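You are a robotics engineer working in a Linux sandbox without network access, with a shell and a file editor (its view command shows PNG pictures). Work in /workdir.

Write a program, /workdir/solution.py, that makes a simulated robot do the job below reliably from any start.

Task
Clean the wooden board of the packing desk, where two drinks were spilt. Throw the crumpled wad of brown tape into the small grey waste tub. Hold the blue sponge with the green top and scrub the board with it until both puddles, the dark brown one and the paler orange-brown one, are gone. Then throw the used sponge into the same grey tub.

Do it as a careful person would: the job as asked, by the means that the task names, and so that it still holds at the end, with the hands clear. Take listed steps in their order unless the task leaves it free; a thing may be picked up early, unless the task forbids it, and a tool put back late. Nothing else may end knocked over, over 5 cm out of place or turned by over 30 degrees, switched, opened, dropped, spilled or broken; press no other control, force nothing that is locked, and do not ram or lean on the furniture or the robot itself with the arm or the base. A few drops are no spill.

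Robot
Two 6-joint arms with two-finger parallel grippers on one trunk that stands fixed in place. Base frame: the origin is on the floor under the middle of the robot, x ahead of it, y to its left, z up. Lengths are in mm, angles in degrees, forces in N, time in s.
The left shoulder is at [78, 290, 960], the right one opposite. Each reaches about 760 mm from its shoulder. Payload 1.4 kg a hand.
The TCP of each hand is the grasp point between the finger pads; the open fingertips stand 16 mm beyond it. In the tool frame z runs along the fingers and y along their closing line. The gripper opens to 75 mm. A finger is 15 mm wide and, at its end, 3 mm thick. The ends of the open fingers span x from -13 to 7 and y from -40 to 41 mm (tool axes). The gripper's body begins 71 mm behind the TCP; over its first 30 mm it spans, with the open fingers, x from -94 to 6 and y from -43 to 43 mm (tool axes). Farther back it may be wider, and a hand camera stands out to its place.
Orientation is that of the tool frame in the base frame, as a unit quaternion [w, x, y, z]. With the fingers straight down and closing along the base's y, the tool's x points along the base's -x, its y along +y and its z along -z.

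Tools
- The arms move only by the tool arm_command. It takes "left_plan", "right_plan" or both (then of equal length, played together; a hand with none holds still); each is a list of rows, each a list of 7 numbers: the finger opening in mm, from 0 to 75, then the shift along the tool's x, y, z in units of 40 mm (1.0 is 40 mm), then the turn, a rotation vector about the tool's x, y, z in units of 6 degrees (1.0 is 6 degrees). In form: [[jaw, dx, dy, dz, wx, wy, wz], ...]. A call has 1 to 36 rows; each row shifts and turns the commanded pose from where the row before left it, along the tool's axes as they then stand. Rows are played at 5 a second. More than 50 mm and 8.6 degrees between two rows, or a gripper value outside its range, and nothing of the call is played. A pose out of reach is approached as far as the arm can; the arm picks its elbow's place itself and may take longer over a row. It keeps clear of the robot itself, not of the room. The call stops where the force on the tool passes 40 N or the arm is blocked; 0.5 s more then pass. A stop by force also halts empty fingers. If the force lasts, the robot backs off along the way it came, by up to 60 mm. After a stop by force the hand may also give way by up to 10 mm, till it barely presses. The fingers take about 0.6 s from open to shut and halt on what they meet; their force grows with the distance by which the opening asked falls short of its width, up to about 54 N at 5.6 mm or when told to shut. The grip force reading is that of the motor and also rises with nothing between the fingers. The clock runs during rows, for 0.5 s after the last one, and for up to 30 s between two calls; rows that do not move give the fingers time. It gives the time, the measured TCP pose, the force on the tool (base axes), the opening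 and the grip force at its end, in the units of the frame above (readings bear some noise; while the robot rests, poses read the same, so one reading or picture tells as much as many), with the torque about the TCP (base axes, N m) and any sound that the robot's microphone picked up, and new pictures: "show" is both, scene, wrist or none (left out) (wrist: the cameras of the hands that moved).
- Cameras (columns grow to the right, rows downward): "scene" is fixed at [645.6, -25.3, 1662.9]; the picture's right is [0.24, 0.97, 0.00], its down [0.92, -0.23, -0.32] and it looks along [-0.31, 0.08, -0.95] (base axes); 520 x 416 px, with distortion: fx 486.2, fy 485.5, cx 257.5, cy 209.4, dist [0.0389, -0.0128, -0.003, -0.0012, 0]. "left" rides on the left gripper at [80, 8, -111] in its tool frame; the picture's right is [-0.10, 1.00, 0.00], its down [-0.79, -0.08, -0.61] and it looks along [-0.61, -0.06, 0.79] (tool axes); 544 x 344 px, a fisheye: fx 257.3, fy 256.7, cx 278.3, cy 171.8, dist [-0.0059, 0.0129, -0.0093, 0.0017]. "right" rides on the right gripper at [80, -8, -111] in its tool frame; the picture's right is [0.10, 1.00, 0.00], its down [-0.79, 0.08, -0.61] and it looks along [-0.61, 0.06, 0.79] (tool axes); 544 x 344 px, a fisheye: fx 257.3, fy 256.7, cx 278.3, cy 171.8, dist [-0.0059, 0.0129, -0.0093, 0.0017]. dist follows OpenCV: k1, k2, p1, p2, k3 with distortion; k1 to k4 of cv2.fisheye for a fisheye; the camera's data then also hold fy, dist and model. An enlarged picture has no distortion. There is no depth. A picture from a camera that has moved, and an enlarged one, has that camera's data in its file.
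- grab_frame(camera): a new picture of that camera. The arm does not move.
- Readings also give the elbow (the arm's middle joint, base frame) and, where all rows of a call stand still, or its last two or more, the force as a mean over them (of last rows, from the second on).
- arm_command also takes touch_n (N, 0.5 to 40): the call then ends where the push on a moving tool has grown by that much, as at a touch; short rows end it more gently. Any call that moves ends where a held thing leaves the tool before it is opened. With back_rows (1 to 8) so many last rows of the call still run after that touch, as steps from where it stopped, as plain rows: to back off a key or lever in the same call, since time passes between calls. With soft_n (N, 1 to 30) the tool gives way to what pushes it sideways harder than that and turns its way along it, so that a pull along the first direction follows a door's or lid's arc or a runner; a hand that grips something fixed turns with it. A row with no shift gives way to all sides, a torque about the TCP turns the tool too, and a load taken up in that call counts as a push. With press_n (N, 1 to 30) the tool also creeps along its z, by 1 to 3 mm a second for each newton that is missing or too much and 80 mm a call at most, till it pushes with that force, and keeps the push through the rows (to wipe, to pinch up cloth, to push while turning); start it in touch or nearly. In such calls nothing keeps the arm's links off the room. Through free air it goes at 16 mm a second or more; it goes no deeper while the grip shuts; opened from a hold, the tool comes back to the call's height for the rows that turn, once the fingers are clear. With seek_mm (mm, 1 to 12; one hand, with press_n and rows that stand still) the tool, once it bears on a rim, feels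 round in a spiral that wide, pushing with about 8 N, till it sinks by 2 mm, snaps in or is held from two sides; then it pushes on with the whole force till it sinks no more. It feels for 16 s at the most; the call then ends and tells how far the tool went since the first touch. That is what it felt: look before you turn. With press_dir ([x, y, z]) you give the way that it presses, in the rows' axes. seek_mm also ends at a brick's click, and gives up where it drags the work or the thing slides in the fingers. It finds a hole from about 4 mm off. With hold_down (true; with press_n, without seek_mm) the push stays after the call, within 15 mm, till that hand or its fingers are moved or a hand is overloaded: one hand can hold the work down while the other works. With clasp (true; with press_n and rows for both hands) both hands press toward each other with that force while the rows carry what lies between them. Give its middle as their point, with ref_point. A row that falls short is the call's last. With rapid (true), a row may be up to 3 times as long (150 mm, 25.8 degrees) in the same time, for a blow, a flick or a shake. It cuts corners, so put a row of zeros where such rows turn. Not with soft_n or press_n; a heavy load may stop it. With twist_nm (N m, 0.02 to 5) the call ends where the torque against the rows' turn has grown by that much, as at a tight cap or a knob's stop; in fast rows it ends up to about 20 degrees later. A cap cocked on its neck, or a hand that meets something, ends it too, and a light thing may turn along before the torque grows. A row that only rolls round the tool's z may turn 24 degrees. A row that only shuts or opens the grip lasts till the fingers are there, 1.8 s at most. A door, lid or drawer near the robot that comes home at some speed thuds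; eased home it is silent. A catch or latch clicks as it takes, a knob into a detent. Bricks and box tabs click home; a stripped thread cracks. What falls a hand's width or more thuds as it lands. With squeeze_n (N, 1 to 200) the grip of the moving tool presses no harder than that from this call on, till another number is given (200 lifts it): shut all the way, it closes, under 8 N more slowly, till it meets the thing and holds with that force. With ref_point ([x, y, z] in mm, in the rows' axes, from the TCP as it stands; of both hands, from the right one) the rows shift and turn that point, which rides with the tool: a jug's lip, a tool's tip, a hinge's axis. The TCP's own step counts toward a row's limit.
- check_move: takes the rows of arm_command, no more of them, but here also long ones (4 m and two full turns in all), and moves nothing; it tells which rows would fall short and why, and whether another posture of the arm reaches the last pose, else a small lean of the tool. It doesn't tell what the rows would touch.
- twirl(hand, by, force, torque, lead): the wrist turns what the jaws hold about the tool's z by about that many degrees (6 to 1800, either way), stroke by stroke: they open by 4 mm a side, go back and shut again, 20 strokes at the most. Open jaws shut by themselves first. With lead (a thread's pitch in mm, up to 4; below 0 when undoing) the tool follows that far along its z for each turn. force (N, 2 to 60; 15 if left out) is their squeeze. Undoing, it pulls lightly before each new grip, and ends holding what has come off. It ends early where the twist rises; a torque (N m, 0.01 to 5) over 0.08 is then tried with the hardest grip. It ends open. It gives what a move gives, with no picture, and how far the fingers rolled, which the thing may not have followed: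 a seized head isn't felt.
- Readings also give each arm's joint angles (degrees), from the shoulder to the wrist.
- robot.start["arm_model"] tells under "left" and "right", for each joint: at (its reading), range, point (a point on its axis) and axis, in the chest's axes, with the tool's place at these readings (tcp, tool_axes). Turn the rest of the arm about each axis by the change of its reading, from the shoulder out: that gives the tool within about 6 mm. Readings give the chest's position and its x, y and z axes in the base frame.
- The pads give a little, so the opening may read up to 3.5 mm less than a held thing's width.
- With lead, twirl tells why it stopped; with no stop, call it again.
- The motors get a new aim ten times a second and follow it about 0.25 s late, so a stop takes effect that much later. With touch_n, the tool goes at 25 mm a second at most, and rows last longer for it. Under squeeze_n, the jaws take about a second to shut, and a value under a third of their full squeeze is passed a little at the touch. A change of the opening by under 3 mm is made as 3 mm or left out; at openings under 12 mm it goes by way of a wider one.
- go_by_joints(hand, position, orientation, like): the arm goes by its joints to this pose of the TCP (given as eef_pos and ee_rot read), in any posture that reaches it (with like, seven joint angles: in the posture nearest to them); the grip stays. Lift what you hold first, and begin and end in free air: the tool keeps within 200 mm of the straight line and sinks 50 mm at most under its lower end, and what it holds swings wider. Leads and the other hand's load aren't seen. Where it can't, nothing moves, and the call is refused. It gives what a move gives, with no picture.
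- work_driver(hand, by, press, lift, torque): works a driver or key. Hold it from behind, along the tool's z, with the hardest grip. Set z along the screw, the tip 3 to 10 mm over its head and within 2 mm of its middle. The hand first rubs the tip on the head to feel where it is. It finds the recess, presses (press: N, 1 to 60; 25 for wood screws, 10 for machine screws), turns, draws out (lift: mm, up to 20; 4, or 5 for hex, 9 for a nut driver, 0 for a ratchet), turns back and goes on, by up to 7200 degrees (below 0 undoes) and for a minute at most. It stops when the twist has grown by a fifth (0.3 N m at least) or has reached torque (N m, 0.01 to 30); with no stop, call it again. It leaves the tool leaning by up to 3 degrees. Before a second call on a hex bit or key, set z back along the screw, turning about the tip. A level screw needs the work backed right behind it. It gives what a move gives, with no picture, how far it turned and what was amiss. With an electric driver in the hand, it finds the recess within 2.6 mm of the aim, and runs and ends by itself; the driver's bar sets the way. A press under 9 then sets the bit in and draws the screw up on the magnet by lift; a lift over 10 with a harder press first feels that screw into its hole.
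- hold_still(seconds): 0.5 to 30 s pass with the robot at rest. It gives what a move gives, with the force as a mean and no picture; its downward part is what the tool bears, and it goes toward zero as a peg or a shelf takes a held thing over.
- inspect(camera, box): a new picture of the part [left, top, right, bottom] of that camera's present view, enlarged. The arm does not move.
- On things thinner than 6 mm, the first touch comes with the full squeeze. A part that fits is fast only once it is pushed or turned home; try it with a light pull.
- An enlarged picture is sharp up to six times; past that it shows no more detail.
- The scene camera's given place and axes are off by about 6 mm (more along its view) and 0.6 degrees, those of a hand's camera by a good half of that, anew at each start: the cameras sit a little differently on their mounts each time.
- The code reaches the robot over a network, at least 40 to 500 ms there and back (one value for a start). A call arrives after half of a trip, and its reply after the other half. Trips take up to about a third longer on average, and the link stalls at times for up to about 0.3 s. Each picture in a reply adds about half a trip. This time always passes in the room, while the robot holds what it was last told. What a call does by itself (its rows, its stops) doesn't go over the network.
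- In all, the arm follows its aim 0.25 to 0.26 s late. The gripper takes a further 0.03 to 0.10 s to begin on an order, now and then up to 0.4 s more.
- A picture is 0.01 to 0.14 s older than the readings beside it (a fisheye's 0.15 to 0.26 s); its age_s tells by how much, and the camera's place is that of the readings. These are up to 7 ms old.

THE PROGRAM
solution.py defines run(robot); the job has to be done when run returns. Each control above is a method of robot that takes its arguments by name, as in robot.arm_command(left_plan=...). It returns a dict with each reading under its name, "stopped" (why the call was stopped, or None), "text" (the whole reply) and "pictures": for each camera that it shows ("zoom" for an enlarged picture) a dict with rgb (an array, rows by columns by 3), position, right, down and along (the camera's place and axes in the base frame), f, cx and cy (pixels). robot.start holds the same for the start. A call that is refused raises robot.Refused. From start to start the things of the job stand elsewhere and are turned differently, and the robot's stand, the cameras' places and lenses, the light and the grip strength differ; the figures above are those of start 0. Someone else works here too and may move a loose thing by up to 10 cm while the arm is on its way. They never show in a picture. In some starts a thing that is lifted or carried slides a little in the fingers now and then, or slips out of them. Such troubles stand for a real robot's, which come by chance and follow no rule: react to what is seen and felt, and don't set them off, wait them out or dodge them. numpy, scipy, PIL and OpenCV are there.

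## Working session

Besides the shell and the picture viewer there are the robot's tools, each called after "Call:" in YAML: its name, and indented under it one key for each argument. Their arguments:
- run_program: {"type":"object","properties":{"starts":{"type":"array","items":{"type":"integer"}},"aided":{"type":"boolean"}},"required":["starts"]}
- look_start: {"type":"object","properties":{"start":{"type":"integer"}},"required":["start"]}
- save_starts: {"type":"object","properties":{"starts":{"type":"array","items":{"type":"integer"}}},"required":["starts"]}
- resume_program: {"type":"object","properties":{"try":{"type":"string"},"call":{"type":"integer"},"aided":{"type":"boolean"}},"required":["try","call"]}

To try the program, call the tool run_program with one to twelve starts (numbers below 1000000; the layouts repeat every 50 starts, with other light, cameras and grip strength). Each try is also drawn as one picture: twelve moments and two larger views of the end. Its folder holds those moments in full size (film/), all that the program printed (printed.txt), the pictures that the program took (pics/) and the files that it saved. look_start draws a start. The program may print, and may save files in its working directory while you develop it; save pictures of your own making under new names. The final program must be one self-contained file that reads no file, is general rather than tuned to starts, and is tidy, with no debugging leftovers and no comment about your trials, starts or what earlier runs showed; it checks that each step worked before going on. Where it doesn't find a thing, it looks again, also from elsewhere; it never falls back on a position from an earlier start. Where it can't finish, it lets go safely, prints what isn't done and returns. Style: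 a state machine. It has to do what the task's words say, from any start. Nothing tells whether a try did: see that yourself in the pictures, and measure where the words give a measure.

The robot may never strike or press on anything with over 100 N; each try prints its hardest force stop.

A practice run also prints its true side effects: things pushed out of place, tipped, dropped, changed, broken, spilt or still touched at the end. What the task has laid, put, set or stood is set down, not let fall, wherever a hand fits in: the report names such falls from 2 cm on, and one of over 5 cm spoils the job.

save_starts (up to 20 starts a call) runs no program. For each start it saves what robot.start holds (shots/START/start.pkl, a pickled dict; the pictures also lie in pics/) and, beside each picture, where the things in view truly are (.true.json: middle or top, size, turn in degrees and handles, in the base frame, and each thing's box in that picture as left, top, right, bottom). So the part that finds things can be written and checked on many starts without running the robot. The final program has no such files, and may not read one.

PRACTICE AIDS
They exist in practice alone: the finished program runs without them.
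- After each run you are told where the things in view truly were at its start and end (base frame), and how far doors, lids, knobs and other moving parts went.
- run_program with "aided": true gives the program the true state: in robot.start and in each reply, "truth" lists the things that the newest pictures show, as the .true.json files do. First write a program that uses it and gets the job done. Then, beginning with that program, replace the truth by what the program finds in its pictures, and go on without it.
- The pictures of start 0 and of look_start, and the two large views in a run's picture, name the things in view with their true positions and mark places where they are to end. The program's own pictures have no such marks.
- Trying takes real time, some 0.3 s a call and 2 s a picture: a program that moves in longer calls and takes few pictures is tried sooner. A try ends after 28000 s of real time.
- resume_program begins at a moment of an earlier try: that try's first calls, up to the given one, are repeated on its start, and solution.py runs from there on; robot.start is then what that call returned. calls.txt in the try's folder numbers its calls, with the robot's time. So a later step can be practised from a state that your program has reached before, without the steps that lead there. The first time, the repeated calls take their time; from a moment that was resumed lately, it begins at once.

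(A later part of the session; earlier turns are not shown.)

View /workdir/view/a.png

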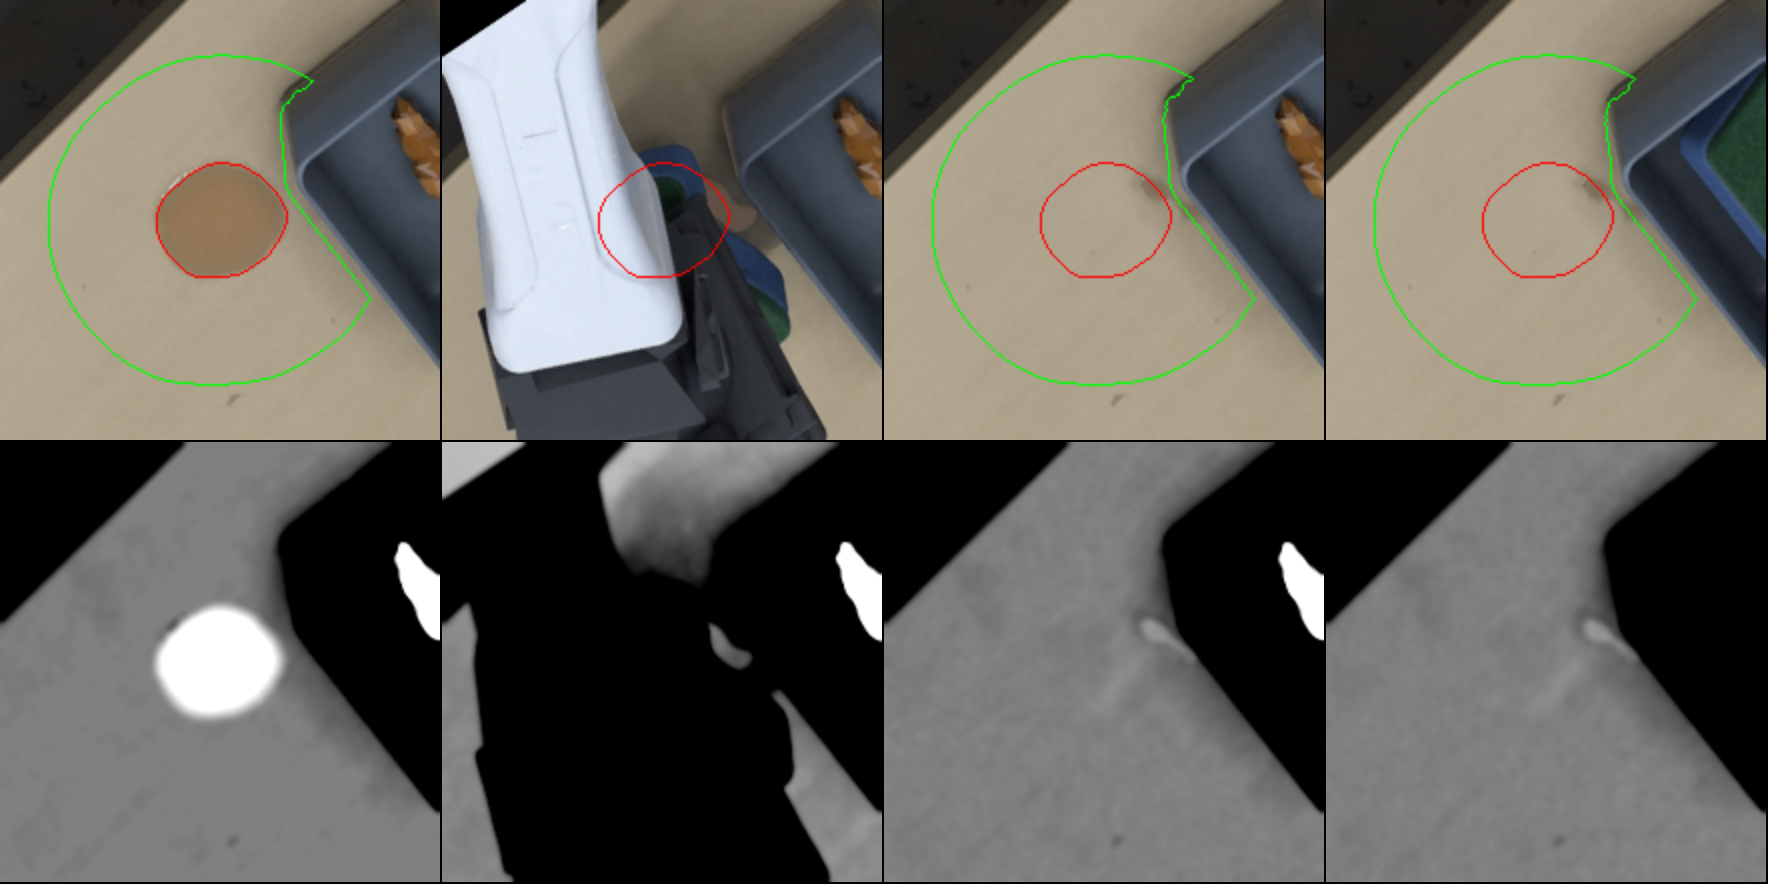

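```bash
cd /workdir; ls; wc -l src/*; cat dev/build.sh; cat src/1_head.py src/2_vision.py
```

```text
__pycache__
dev
pics
runs
shots
solution.py
src
start0
view
  146 src/1_head.py
  420 src/2_vision.py
  275 src/3_arm.py
  202 src/4_plan.py
  546 src/5_job.py
   39 src/9_debug.py
 1628 total
cd /workdir/src
if [ "$1" = final ]; then
  cat 1_head.py 2_vision.py 3_arm.py 4_plan.py 5_job.py | grep -v -e '# dbg$' -e '^ *self\.note(' > ../solution.py
else
  cat 1_head.py 2_vision.py 3_arm.py 4_plan.py 5_job.py 9_debug.py > ../solution.py
fi
python3 -m py_compile ../solution.py
"""Clean the packing desk: bin the tape wad, scrub both puddles away, bin the sponge.

A state machine (see Job.run).  The scene camera finds the things and checks the
result of each step; the hand cameras guide the last centimetres.  Lengths are in
mm and angles in degrees, in the robot's base frame, unless a name says otherwise.
"""
from dataclasses import dataclass, replace
from itertools import product

import cv2
import numpy as np
from scipy.optimize import least_squares
from scipy.spatial.transform import Rotation

BOARD_Z = 750.0
WORK_AREA = (200.0, 860.0, -380.0, 440.0)    # x and y limits of what the arms can reach
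UP = np.array([0.0, 0.0, 1.0])


# --------------------------------------------------------------------------- geometry

def unit(angle):
    return np.array([np.cos(np.radians(angle)), np.sin(np.radians(angle))])


def bearing(vector):
    return float(np.degrees(np.arctan2(vector[1], vector[0])))


def wrap(angle, period=360.0):
    return (angle + period / 2) % period - period / 2


def at(xy, z):
    return np.array([xy[0], xy[1], z], float)


FINGERS_DOWN = np.diag([-1.0, 1.0, -1.0])


@dataclass
class Pose:
    """Fingers down, leaning forward by tilt, rolled about the forward line, facing heading."""
    position: np.ndarray
    heading: float
    tilt: float
    roll: float = 0.0

    @classmethod
    def of(cls, position, axes):
        pitch, roll, heading = Rotation.from_matrix(axes @ FINGERS_DOWN).as_euler("yxz", degrees=True)
        return cls(np.array(position, float), heading, -pitch, roll)

    @property
    def angles(self):
        return np.array([self.heading, self.tilt, self.roll], float)

    @property
    def axes(self):
        lean = Rotation.from_euler("yxz", [-self.tilt, self.roll, self.heading], degrees=True)
        return lean.as_matrix() @ FINGERS_DOWN

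    @property
    def xy(self):
        return self.position[:2]

    @property
    def z(self):
        return self.position[2]

    def at_height(self, z):
        return replace(self, position=at(self.xy, z))

    def over(self, xy):
        return replace(self, position=at(xy, self.z))

    def shifted(self, offset):
        return replace(self, position=self.position + offset)

    def toward(self, other, share):
        return Pose(self.position + share * (other.position - self.position),
                    *(self.angles + share * (other.angles - self.angles)))

    def carry(self, tool_points):
        """Points of the tool frame in the base frame."""
        return self.position + tool_points @ self.axes.T

    def in_tool(self, points):
        return (points - self.position) @ self.axes


@dataclass
class Box:
    """A thing that stands on the board, as an upright box with rounded corners."""
    xy: np.ndarray
    yaw: float              # of the long side
    length: float
    width: float
    height: float
    corner: float
    profile: tuple = ((0, 0), (1, 0))     # (share of the height, inset of the outline there)
    foot: float = BOARD_Z

    @property
    def middle(self):
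        return at(self.xy, self.foot + self.height / 2)

    @property
    def top(self):
        return self.foot + self.height

    @property
    def axes(self):
        return np.array([unit(self.yaw), unit(self.yaw + 90)])

    def shifted(self, offset):
        return replace(self, xy=self.xy + offset[:2], foot=self.foot + offset[2])

    def surface(self):
        """Points whose hull is the thing."""
        angles = np.radians([quarter + a for quarter in (0, 90, 180, 270) for a in (1, 30, 60, 89)])
        outward = np.column_stack([np.cos(angles), np.sin(angles)])
        inner = np.sign(outward) * (np.array([self.length, self.width]) / 2 - self.corner)
        return np.vstack([
            np.column_stack([self.xy + (inner + (self.corner - inset) * outward) @ self.axes,
                             np.full(len(angles), self.foot + share * self.height)])
            for share, inset in self.profile])

    def outline_distance(self, points):
        """Signed distance to the outline as seen from above; negative inside."""
        local = np.abs((np.asarray(points)[..., :2] - self.xy) @ self.axes.T)
        beyond = local - (np.array([self.length, self.width]) / 2 - self.corner)
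        return (np.linalg.norm(np.maximum(beyond, 0), axis=-1)
                + np.minimum(beyond.max(axis=-1), 0) - self.corner)

    def distance(self, points):
        side = self.outline_distance(points)
        above = np.asarray(points)[..., 2] - self.top
        return (np.hypot(np.maximum(side, 0), np.maximum(above, 0))
                + np.minimum(np.maximum(side, above), 0))


TUB = Box(np.zeros(2), 0.0, 130.0, 100.0, 60.0, 14.0, ((0, 5), (1, 0)))
SPONGE = Box(np.zeros(2), 0.0, 90.0, 60.0, 32.0, 8.0)
GREEN_LAYER = replace(SPONGE, height=8.0, foot=SPONGE.top - 8.0)
WAD = Box(np.zeros(2), 0.0, 50.0, 26.0, 20.0, 12.0, ((0, 10), (0.5, 0), (1, 10)))


# ----------------------------------------------------------------------------- vision

PALE_WOOD = np.array([0.07, 0.11, 5.1])     # logarithms of red/green, green/blue and green


def fisheye_radius(picture, angle):
    return angle * np.polyval([*picture["dist"][3::-1], 1.0], angle ** 2)


def project(picture, points):
    """Columns and rows at which a picture shows these points."""
    offset = np.asarray(points, float) - picture["position"]
    x, y, z = (offset @ np.asarray(picture[axis]) for axis in ("right", "down", "along"))
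    if picture.get("model") == "fisheye":
        radius = np.hypot(x, y) + 1e-9
        scale = fisheye_radius(picture, np.minimum(np.arctan2(radius, z), 1.5)) / radius
        u, v = x * scale, y * scale
    else:
        u, v = x / np.maximum(z, 1e-3), y / np.maximum(z, 1e-3)
        if picture.get("dist") is not None:
            k1, k2, p1, p2, k3 = picture["dist"]
            r2 = np.minimum(u * u + v * v, 1.5)
            scale = np.polyval([k3, k2, k1, 1.0], r2)
            u, v = (u * scale + 2 * p1 * u * v + p2 * (r2 + 2 * u * u),
                    v * scale + 2 * p2 * u * v + p1 * (r2 + 2 * v * v))
    return picture["cx"] + picture["f"] * u, picture["cy"] + picture.get("fy", picture["f"]) * v


def around(xy, reach):
    return xy[0] - reach, xy[0] + reach, xy[1] - reach, xy[1] + reach


def hull_distance(corners, points):
    """Signed distance of points in a plane to the hull of the corners; negative inside."""
    hull = corners[cv2.convexHull(corners.astype("f4"), returnPoints=False).ravel()]
    normals = (np.roll(hull, -1, axis=0) - hull)[:, ::-1] * [1, -1]
    normals /= np.linalg.norm(normals, axis=1, keepdims=True) + 1e-9
    return (points @ normals.T - (hull * normals).sum(axis=1)).max(axis=1)


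@dataclass
class Fit:
    box: Box
    misfit: float       # mean distance between the outline that was seen and the box's
    upright: np.ndarray     # the direction in which the box is seen to stand

    @property
    def lean(self):
        return float(np.degrees(np.arccos(min(1.0, self.upright[2]))))


class View:
    """A grid of sight lines from one camera, with colours told relative to the wood's."""
    HEIGHT_PLAY = 0.0       # how far the board's height and slope, as seen, may be off
    LEAN_PLAY = 0.0

    def __init__(self, picture, rays, rgb, seen, cell):
        self.camera = np.asarray(picture["position"], float)
        self.rays, self.rgb, self.seen, self.cell = rays, rgb, seen, cell
        log = np.log(rgb + 4)
        colour = np.dstack([log[..., 0] - log[..., 1], log[..., 1] - log[..., 2], log[..., 1]])
        self.wood_colour = self._wood_colour(colour, picture.get("wood_colour"))
        self.red, self.yellow, self.light = np.moveaxis(colour - self.wood_colour, 2, 0)
        self.glare = rgb[..., 0] > 250
        warmth = self.red + self.yellow
        self.brown = np.where(seen, warmth + 0.3 * np.minimum(self.light, 0), 0)
        self.wood = seen & (self.light > -0.9) & (np.abs(self.red) < 0.13) & (
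            (np.abs(warmth) < 0.2) | self.glare & (warmth < 0))
        self.green = (seen & (self.yellow - self.red > 0.1) & (self.red < -0.2) & (self.yellow > -0.22)
                      & (self.light < -0.1))
        self.tape = seen & (self.red > 0.12)
        self.blue = seen & (self.red < -0.25) & (self.yellow < -0.35)
        self.grey = (seen & (warmth + 0.15 * self.light < -0.22) & ~self.glare
                     & (self.red > -0.45) & (self.yellow > -0.55))

    def _wood_colour(self, colour, known):
        """The commonest light colour below the camera, near the one that this camera showed before."""
        wood, play = (PALE_WOOD, 0.3) if known is None else (known, 0.09)
        samples = colour[self.seen & (self.rays[..., 2] < -0.1) & (self.rgb[..., 0] < 250) & (colour[..., 2] > 4.1)]
        for radius in (play, 0.07, 0.05):
            near = samples[np.linalg.norm(samples[:, :2] - wood[:2], axis=1) < radius]
            if len(near) > 50:
                wood = np.median(near[near[:, 2] > np.percentile(near[:, 2], 80) - 0.35], axis=0)
        return wood

    def _morph(self, mask, operation, size):
        n = 2 * max(1, round(size / self.cell / 2)) + 1
        disc = cv2.getStructuringElement(cv2.MORPH_ELLIPSE, (n, n))
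        return cv2.morphologyEx(mask.astype("u1"), operation, disc) > 0

    def opened(self, mask, size):
        return self._morph(mask, cv2.MORPH_OPEN, size)

    def closed(self, mask, size):
        return self._morph(mask, cv2.MORPH_CLOSE, size)

    def grown(self, mask, margin):
        return self._morph(mask, cv2.MORPH_DILATE, 2 * margin)

    @staticmethod
    def filled(mask):
        outlines = cv2.findContours(mask.astype("u1"), cv2.RETR_EXTERNAL, cv2.CHAIN_APPROX_NONE)[0]
        return cv2.drawContours(np.zeros(mask.shape, "u1"), outlines, -1, 1, cv2.FILLED) > 0

    def _polygon(self, cells):
        corners = cv2.convexHull(np.round(cells[:, ::-1]).astype("i4"))
        return cv2.fillConvexPoly(np.zeros(self.seen.shape, "u1"), corners, 1) > 0

    def hull(self, mask):
        return self._polygon(np.argwhere(mask))

    def silhouette(self, points):
        return self._polygon(self.cells_of(points))

    def patches(self, mask, least_area):
        """The mask's connected patches, largest first."""
        _, labels, stats, _ = cv2.connectedComponentsWithStats(mask.astype("u1"))
        areas = stats[1:, cv2.CC_STAT_AREA] * self.cell ** 2
        return [labels == k + 1 for k in np.argsort(-areas) if areas[k] >= least_area]

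    def meets(self, rays, z):
        """Where these sight lines pass the height z."""
        falls = np.minimum(rays[..., 2:], -0.02)
        return self.camera[:2] + rays[..., :2] * (z - self.camera[2]) / falls

    def outline(self, patch, hidden):
        """The sight lines along a patch's edge, but for where something may hide more of it."""
        known = cv2.erode((self.seen & ~hidden).astype("u1"), np.ones((7, 7), "u1"), borderValue=0)
        patch = self.filled(patch)
        inner = cv2.erode(patch.astype("u1"), cv2.getStructuringElement(cv2.MORPH_CROSS, (3, 3)))
        return self.rays[patch & (inner == 0) & (known > 0)]

    def fit(self, rays, guesses):
        """Move a box, from the best of these guesses, until the sight lines graze it."""
        if len(rays) < 20:
            return None
        rays = rays[::max(1, len(rays) // 150)]
        sight = rays.mean(axis=0) / np.linalg.norm(rays.mean(axis=0))
        plane = np.linalg.svd(sight[None])[2][1:].T
        distance = np.linalg.norm(guesses[0].middle - self.camera)

        def flat(directions):
            return distance * (directions @ plane) / np.maximum(directions @ sight, 0.05)[:, None]

        def turn(p):
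            return Rotation.from_euler("zxy", [p[2], *(self.LEAN_PLAY * p[4:])], degrees=True)

        def misses(p, guess, surface):
            middle = guess.middle + [p[0], p[1], self.HEIGHT_PLAY * p[3]]
            return hull_distance(flat(turn(p).apply(surface) + middle - self.camera), targets) + self.cell / 2

        def errors(p, guess, surface):
            """Edges well outside the box hardly count: they may be those of other things."""
            miss = misses(p, guess, surface) / 1.5
            miss = np.where(miss > 0, miss / np.hypot(1, miss / 2), np.arcsinh(miss))
            return np.append(6 * miss / np.sqrt(len(rays)), p / [25, 25, 12, 1, 1, 1])

        targets = flat(rays)
        shapes = [(guess, guess.surface() - guess.middle) for guess in guesses]
        results = [least_squares(errors, np.zeros(6), args=shape, max_nfev=40, x_scale=[5, 5, 5, 1, 1, 1])
                   for shape in shapes]
        best = int(np.argmin([result.cost for result in results]))
        p, guess = results[best].x, guesses[best]
        box = replace(guess, xy=guess.xy + p[:2], yaw=guess.yaw + p[2], foot=guess.foot + self.HEIGHT_PLAY * p[3])
        return Fit(box, float(np.minimum(np.abs(misses(p, *shapes[best])), 10).mean()), turn(p).apply(UP))

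    def fit_patch(self, patch, shape, hidden, turns=(0, 45, 90, 135)):
        """The shape fitted to a patch; None if too little of the patch's edge is in sight."""
        rays = self.outline(patch, hidden)
        if len(rays) * self.cell < 0.8 * (shape.length + shape.width):
            return None
        xy = self.meets(self.rays[patch].mean(axis=0), shape.middle[2])
        return self.fit(rays, [replace(shape, xy=xy, yaw=shape.yaw + turn) for turn in turns])


def best_fit(fits, tolerance):
    return min((fit for fit in fits if fit and fit.misfit < tolerance), key=lambda fit: fit.misfit, default=None)


def green_layer_of(sponge):
    return replace(GREEN_LAYER, xy=sponge.xy, yaw=sponge.yaw, foot=sponge.top - GREEN_LAYER.height)


def sponge_under(layer):
    return replace(SPONGE, xy=layer.xy, yaw=layer.yaw, foot=layer.top - SPONGE.height)


@dataclass
class Patch:
    """A brown patch on the board."""
    points: np.ndarray
    area: float
    strength: float

    @property
    def xy(self):
        return self.points.mean(axis=0)

    @property
    def axes(self):
        """Its narrow and its long direction, as columns."""
        return np.linalg.eigh(np.cov(self.points.T))[1]

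    @property
    def width(self):
        return np.ptp(self.points @ self.axes[:, 0])


class Map(View):
    """A picture from well above, laid flat on the board."""

    def __init__(self, picture, area=WORK_AREA, cell=1.5):
        self.origin = np.array([area[0], area[2]], float)
        x, y = np.meshgrid(np.arange(area[0], area[1], cell), np.arange(area[2], area[3], cell),
                           indexing="ij")
        self.xy = np.dstack([x, y])
        places = np.dstack([x, y, np.full_like(x, BOARD_Z)])
        u, v = project(picture, places)
        rows, columns = picture["rgb"].shape[:2]
        seen = (u > 1) & (u < columns - 2) & (v > 1) & (v < rows - 2)
        if picture.get("model") == "fisheye":
            seen &= np.hypot(u - picture["cx"], v - picture["cy"]) < picture["f"]
        rgb = cv2.remap(cv2.GaussianBlur(picture["rgb"].astype("f4"), (0, 0), 0.6),
                        u.astype("f4"), v.astype("f4"), cv2.INTER_LINEAR)
        rays = places - picture["position"]
        super().__init__(picture, rays / np.linalg.norm(rays, axis=2, keepdims=True), rgb, seen, cell)
        self.board = self._board()

    def _board(self):
        """The convex outline of the wood, and so of the board with all that stands on it."""
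        patches = self.patches(self.opened(self.wood, 14), 1500)
        if not patches:
            return np.zeros_like(self.seen)
        return self.hull(np.any([p for p in patches if p.sum() > 0.2 * patches[0].sum()], axis=0))

    def cells_of(self, points):
        return (self.meets(points - self.camera, BOARD_Z) - self.origin) / self.cell

    def sample(self, layer, places):
        cells = np.round((np.asarray(places)[..., :2] - self.origin) / self.cell).astype(int)
        cells = np.clip(cells, 0, np.array(layer.shape[:2]) - 1)
        return layer[cells[..., 0], cells[..., 1]]

    def depth_in(self, mask):
        """For each cell, how far inside the mask it lies."""
        padded = np.pad(mask.astype("u1"), 1)
        return cv2.distanceTransform(padded, cv2.DIST_L2, 5)[1:-1, 1:-1] * self.cell

    def room(self, ignored=None):
        """For each cell, how far the bare wood reaches around it."""
        free = self.wood & (np.abs(self.brown) < 0.1)
        if ignored:
            free |= self.grown(self.silhouette(ignored.surface()), 12)
        return self.depth_in(self.closed(free, 4))

    def shows_all_of(self, box):
        depths = self.depth_in(self.seen)[self.silhouette(box.surface())]
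        return len(depths) > 0 and depths.min() > 3

    def find_tub(self):
        grey = self.board & self.grey
        lit = self.opened(grey & (self.light > -0.9), 20)
        grey &= (self.light > -1.5) | self.grown(lit, 25)
        patches = [patch for patch in self.patches(self.opened(self.closed(grey, 4), 20), 10000)
                   if lit[patch].mean() > 0.1]
        fits = [self.fit_patch(patch, TUB, ~self.board) for patch in patches[:4]]
        fit = best_fit([fit for fit in fits if fit and self.shows_all_of(fit.box)], 4.2)
        return fit and fit.box

    def find_sponge(self):
        """The sponge, found by its green layer."""
        patches = self.patches(self.opened(self.closed(self.green, 4), 8), 2500)
        fit = best_fit([self.fit_patch(patch, GREEN_LAYER, ~self.seen) for patch in patches[:4]], 5.0)
        return fit and sponge_under(fit.box)

    def packaging(self):
        """The red-orange cartons and pouches, with their labels."""
        orange = self.seen & (self.red > 0.33) & (self.red > self.yellow + 0.04)
        hulls = [self.hull(patch) for patch in self.patches(self.closed(orange, 8), 700)]
        return np.any(hulls + [np.zeros_like(orange)], axis=0)

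    def against_wood(self, layer, reach=35):
        """A layer less the level that it has on the clean wood nearby."""
        weight = self.opened(self.wood & (np.abs(self.brown) < 0.15), 8).astype("f4")

        def blur(values):
            return cv2.GaussianBlur(values.astype("f4"), (0, 0), reach / self.cell)

        for _ in range(3):
            difference = layer - blur(layer * weight) / (blur(weight) + 1e-3)
            spread = np.median(np.abs(difference[weight > 0])) if weight.any() else 0
            weight = weight * (np.abs(difference) < 0.01 + 5 * spread)
        return difference

    def brown_patches(self):
        """Brown patches with wood around them: the puddles and the wad."""
        brown, light = self.against_wood(self.brown), self.against_wood(self.light)
        usable = (self.seen & self.grown(self.board, 6) & (light > -1.7)
                  & ~self.grown(self.packaging(), 8))
        tinted = usable & (brown > 0.075) & (self.red > -0.02)
        glint = usable & (light > 0.17) & self.grown(tinted, 20)
        mask = self.closed(tinted, 4) | self.closed(glint | tinted & self.grown(glint, 12), 12)
        found = []
        for patch in self.patches(self.opened(self.filled(mask), 6), 150):
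            ring = self.grown(patch, 14) & ~self.grown(patch, 5) & self.seen
            coloured = patch & tinted
            if (self.wood[ring].mean() > 0.35 and coloured.sum() > 0.08 * patch.sum()
                    and np.median((self.red - self.yellow)[coloured]) < 0.08):
                found.append(Patch(self.xy[patch], patch.sum() * self.cell ** 2,
                                   float(np.percentile(brown[coloured], 90))))
        return found

    def wad_among(self, patches):
        for patch in patches:
            if patch.strength > 0.33 and 350 < patch.area < 1700 and patch.width < 42:
                xy = self.meets(at(patch.xy, BOARD_Z) - self.camera, WAD.middle[2])
                return replace(WAD, xy=xy, yaw=bearing(patch.axes[:, 1]))
        return None

    def tub_has_moved(self, tub, before, arm=None):
        """Whether wood shows where the tub stood, or the tub where wood was."""
        place = self.silhouette(tub.surface())
        left = place & self.wood & ~before.wood
        taken = before.wood & self.grey & ~self.wood & self.grown(place, 40) & ~place
        if arm is not None:
            in_the_way = self.grown(self.silhouette(arm), 25)
            left &= ~(in_the_way & self.glare)      # the white forearm looks like glaring wood
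            taken &= ~in_the_way
        return bool(self.patches(self.opened(left | taken, 6), 300))

    def shows_in_tub(self, tub, colour, least_area):
        """Whether a patch of this colour lies within the tub's rim."""
        place = self.silhouette(tub.surface())
        return any(place[patch].mean() > 0.93
                   for patch in self.patches(self.opened(colour, 4), least_area))

    def held_sponge_shift(self, whole, layer, reach=45):
        """From where the held sponge and its green layer are thought to be to where they are seen.

        The hand hides much of it, so this is the least shift that covers the green and spares the wood.
        """
        def overlap(seen, shape):
            padded = np.pad(self.opened(seen, 3), reach).astype("f4")
            return cv2.matchTemplate(padded, shape.astype("f4"), cv2.TM_CCORR)

        shifts = self.cell * (np.moveaxis(np.indices((2 * reach + 1,) * 2), 0, 2) - reach)
        score = self.cell ** 2 * (overlap(self.green, self.grown(self.silhouette(layer), 2))
                                  - 0.5 * overlap(self.wood, self.depth_in(self.silhouette(whole)) > 8))
        best = np.argmax(score - 0.5 * (shifts ** 2).sum(axis=2))
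        return shifts.reshape(-1, 2)[best] * (self.camera[2] - layer[:, 2].mean()) / (self.camera[2] - BOARD_Z)

    def footprint(self, points, margin):
        return self.grown(self.silhouette(np.column_stack([points, np.full(len(points), BOARD_Z)])), margin)

    def tint(self):
        return cv2.GaussianBlur(self.against_wood(self.brown, 60).astype("f4"), (0, 0), 1.5 / self.cell)

    def residue(self, puddle, before):
        """The places in and around a puddle that are still stained; None if it is not in plain view."""
        bare = self.wood | (self.brown > 0)
        if bare[self.footprint(puddle, 3)].mean() < 0.98:
            return None
        figure = before.wood & ~self.footprint(puddle, 5) & ~self.grown(before.tint() > 0.07, 5)
        tint = self.tint() - np.where(figure, np.maximum(before.tint(), 0), 0)
        zone = self.footprint(puddle, 55) & (self.depth_in(self.filled(bare)) > 5)
        zone &= ~self.grown(self.packaging(), 8)
        grain = 1.5 * np.median(np.abs(tint[zone]))
        patches = self.patches(zone & (tint > np.clip(4 * grain, 0.022, 0.04)), 12)
        self.dbg = tint, zone, grain  # dbg
        return self.xy[np.any(patches, axis=0)] if patches else np.empty((0, 2))


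class CloseUp(View):
    """A hand camera's picture of what is near the fingers."""
    HEIGHT_PLAY = 10.0
    LEAN_PLAY = 4.0

    def __init__(self, picture, in_the_way):
        self.picture = picture
        rows, columns = np.indices(picture["rgb"].shape[:2])
        x, y = (columns - picture["cx"]) / picture["f"], (rows - picture["cy"]) / picture["fy"]
        radius = np.hypot(x, y) + 1e-9
        table = np.linspace(0, 1.5, 300)
        angle = np.interp(radius, fisheye_radius(picture, table), table)
        rays = (np.dstack([x * np.sin(angle) / radius, y * np.sin(angle) / radius, np.cos(angle)])
                @ np.array([picture["right"], picture["down"], picture["along"]]))
        rgb = cv2.GaussianBlur(picture["rgb"].astype("f4"), (0, 0), 1.0)
        super().__init__(picture, rays, rgb, radius < 1.0, 0.6)
        self.hidden = self.grown(np.any([self.silhouette(part) for part in in_the_way], axis=0), 1.5)

    def cells_of(self, points):
        return np.column_stack(project(self.picture, points)[::-1])

    def _patches_at(self, mask, box, reach, least_area):
        zone = self.grown(self.silhouette(box.surface()), reach / 2)
        mask = self.opened(self.closed(mask & ~self.hidden, 3), 3)
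        return [patch for patch in self.patches(mask, least_area) if zone[patch].any()]

    def find_wad(self, expected, reach):
        """The brown patch of the wad's size that lies nearest to where it is expected."""
        found = []
        for patch in self._patches_at(self.tape, expected, reach, 100):
            places = self.meets(self.rays[patch], expected.middle[2])
            wad = replace(expected, xy=self.meets(self.rays[patch].mean(axis=0), expected.middle[2]),
                          yaw=bearing(Patch(places, 0, 0).axes[:, 1]))
            size = patch.sum() / self.silhouette(wad.surface()).sum()
            if 0.3 < size < 1.8 and np.linalg.norm(wad.xy - expected.xy) < reach:
                found.append(wad)
        return min(found, key=lambda wad: np.linalg.norm(wad.xy - expected.xy), default=None)

    def find_sponge(self, expected, reach):
        layer = green_layer_of(expected)
        fits = [self.fit_patch(patch, layer, self.hidden, (0, -20, 20))
                for patch in self._patches_at(self.green, layer, reach, 200)]
        self.fits = fits  # dbg
        fit = best_fit([fit for fit in fits if fit and fit.lean < 12
                        and np.linalg.norm(fit.box.middle - layer.middle) < reach], 1.5)
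        return fit and replace(fit, box=sponge_under(fit.box))
```

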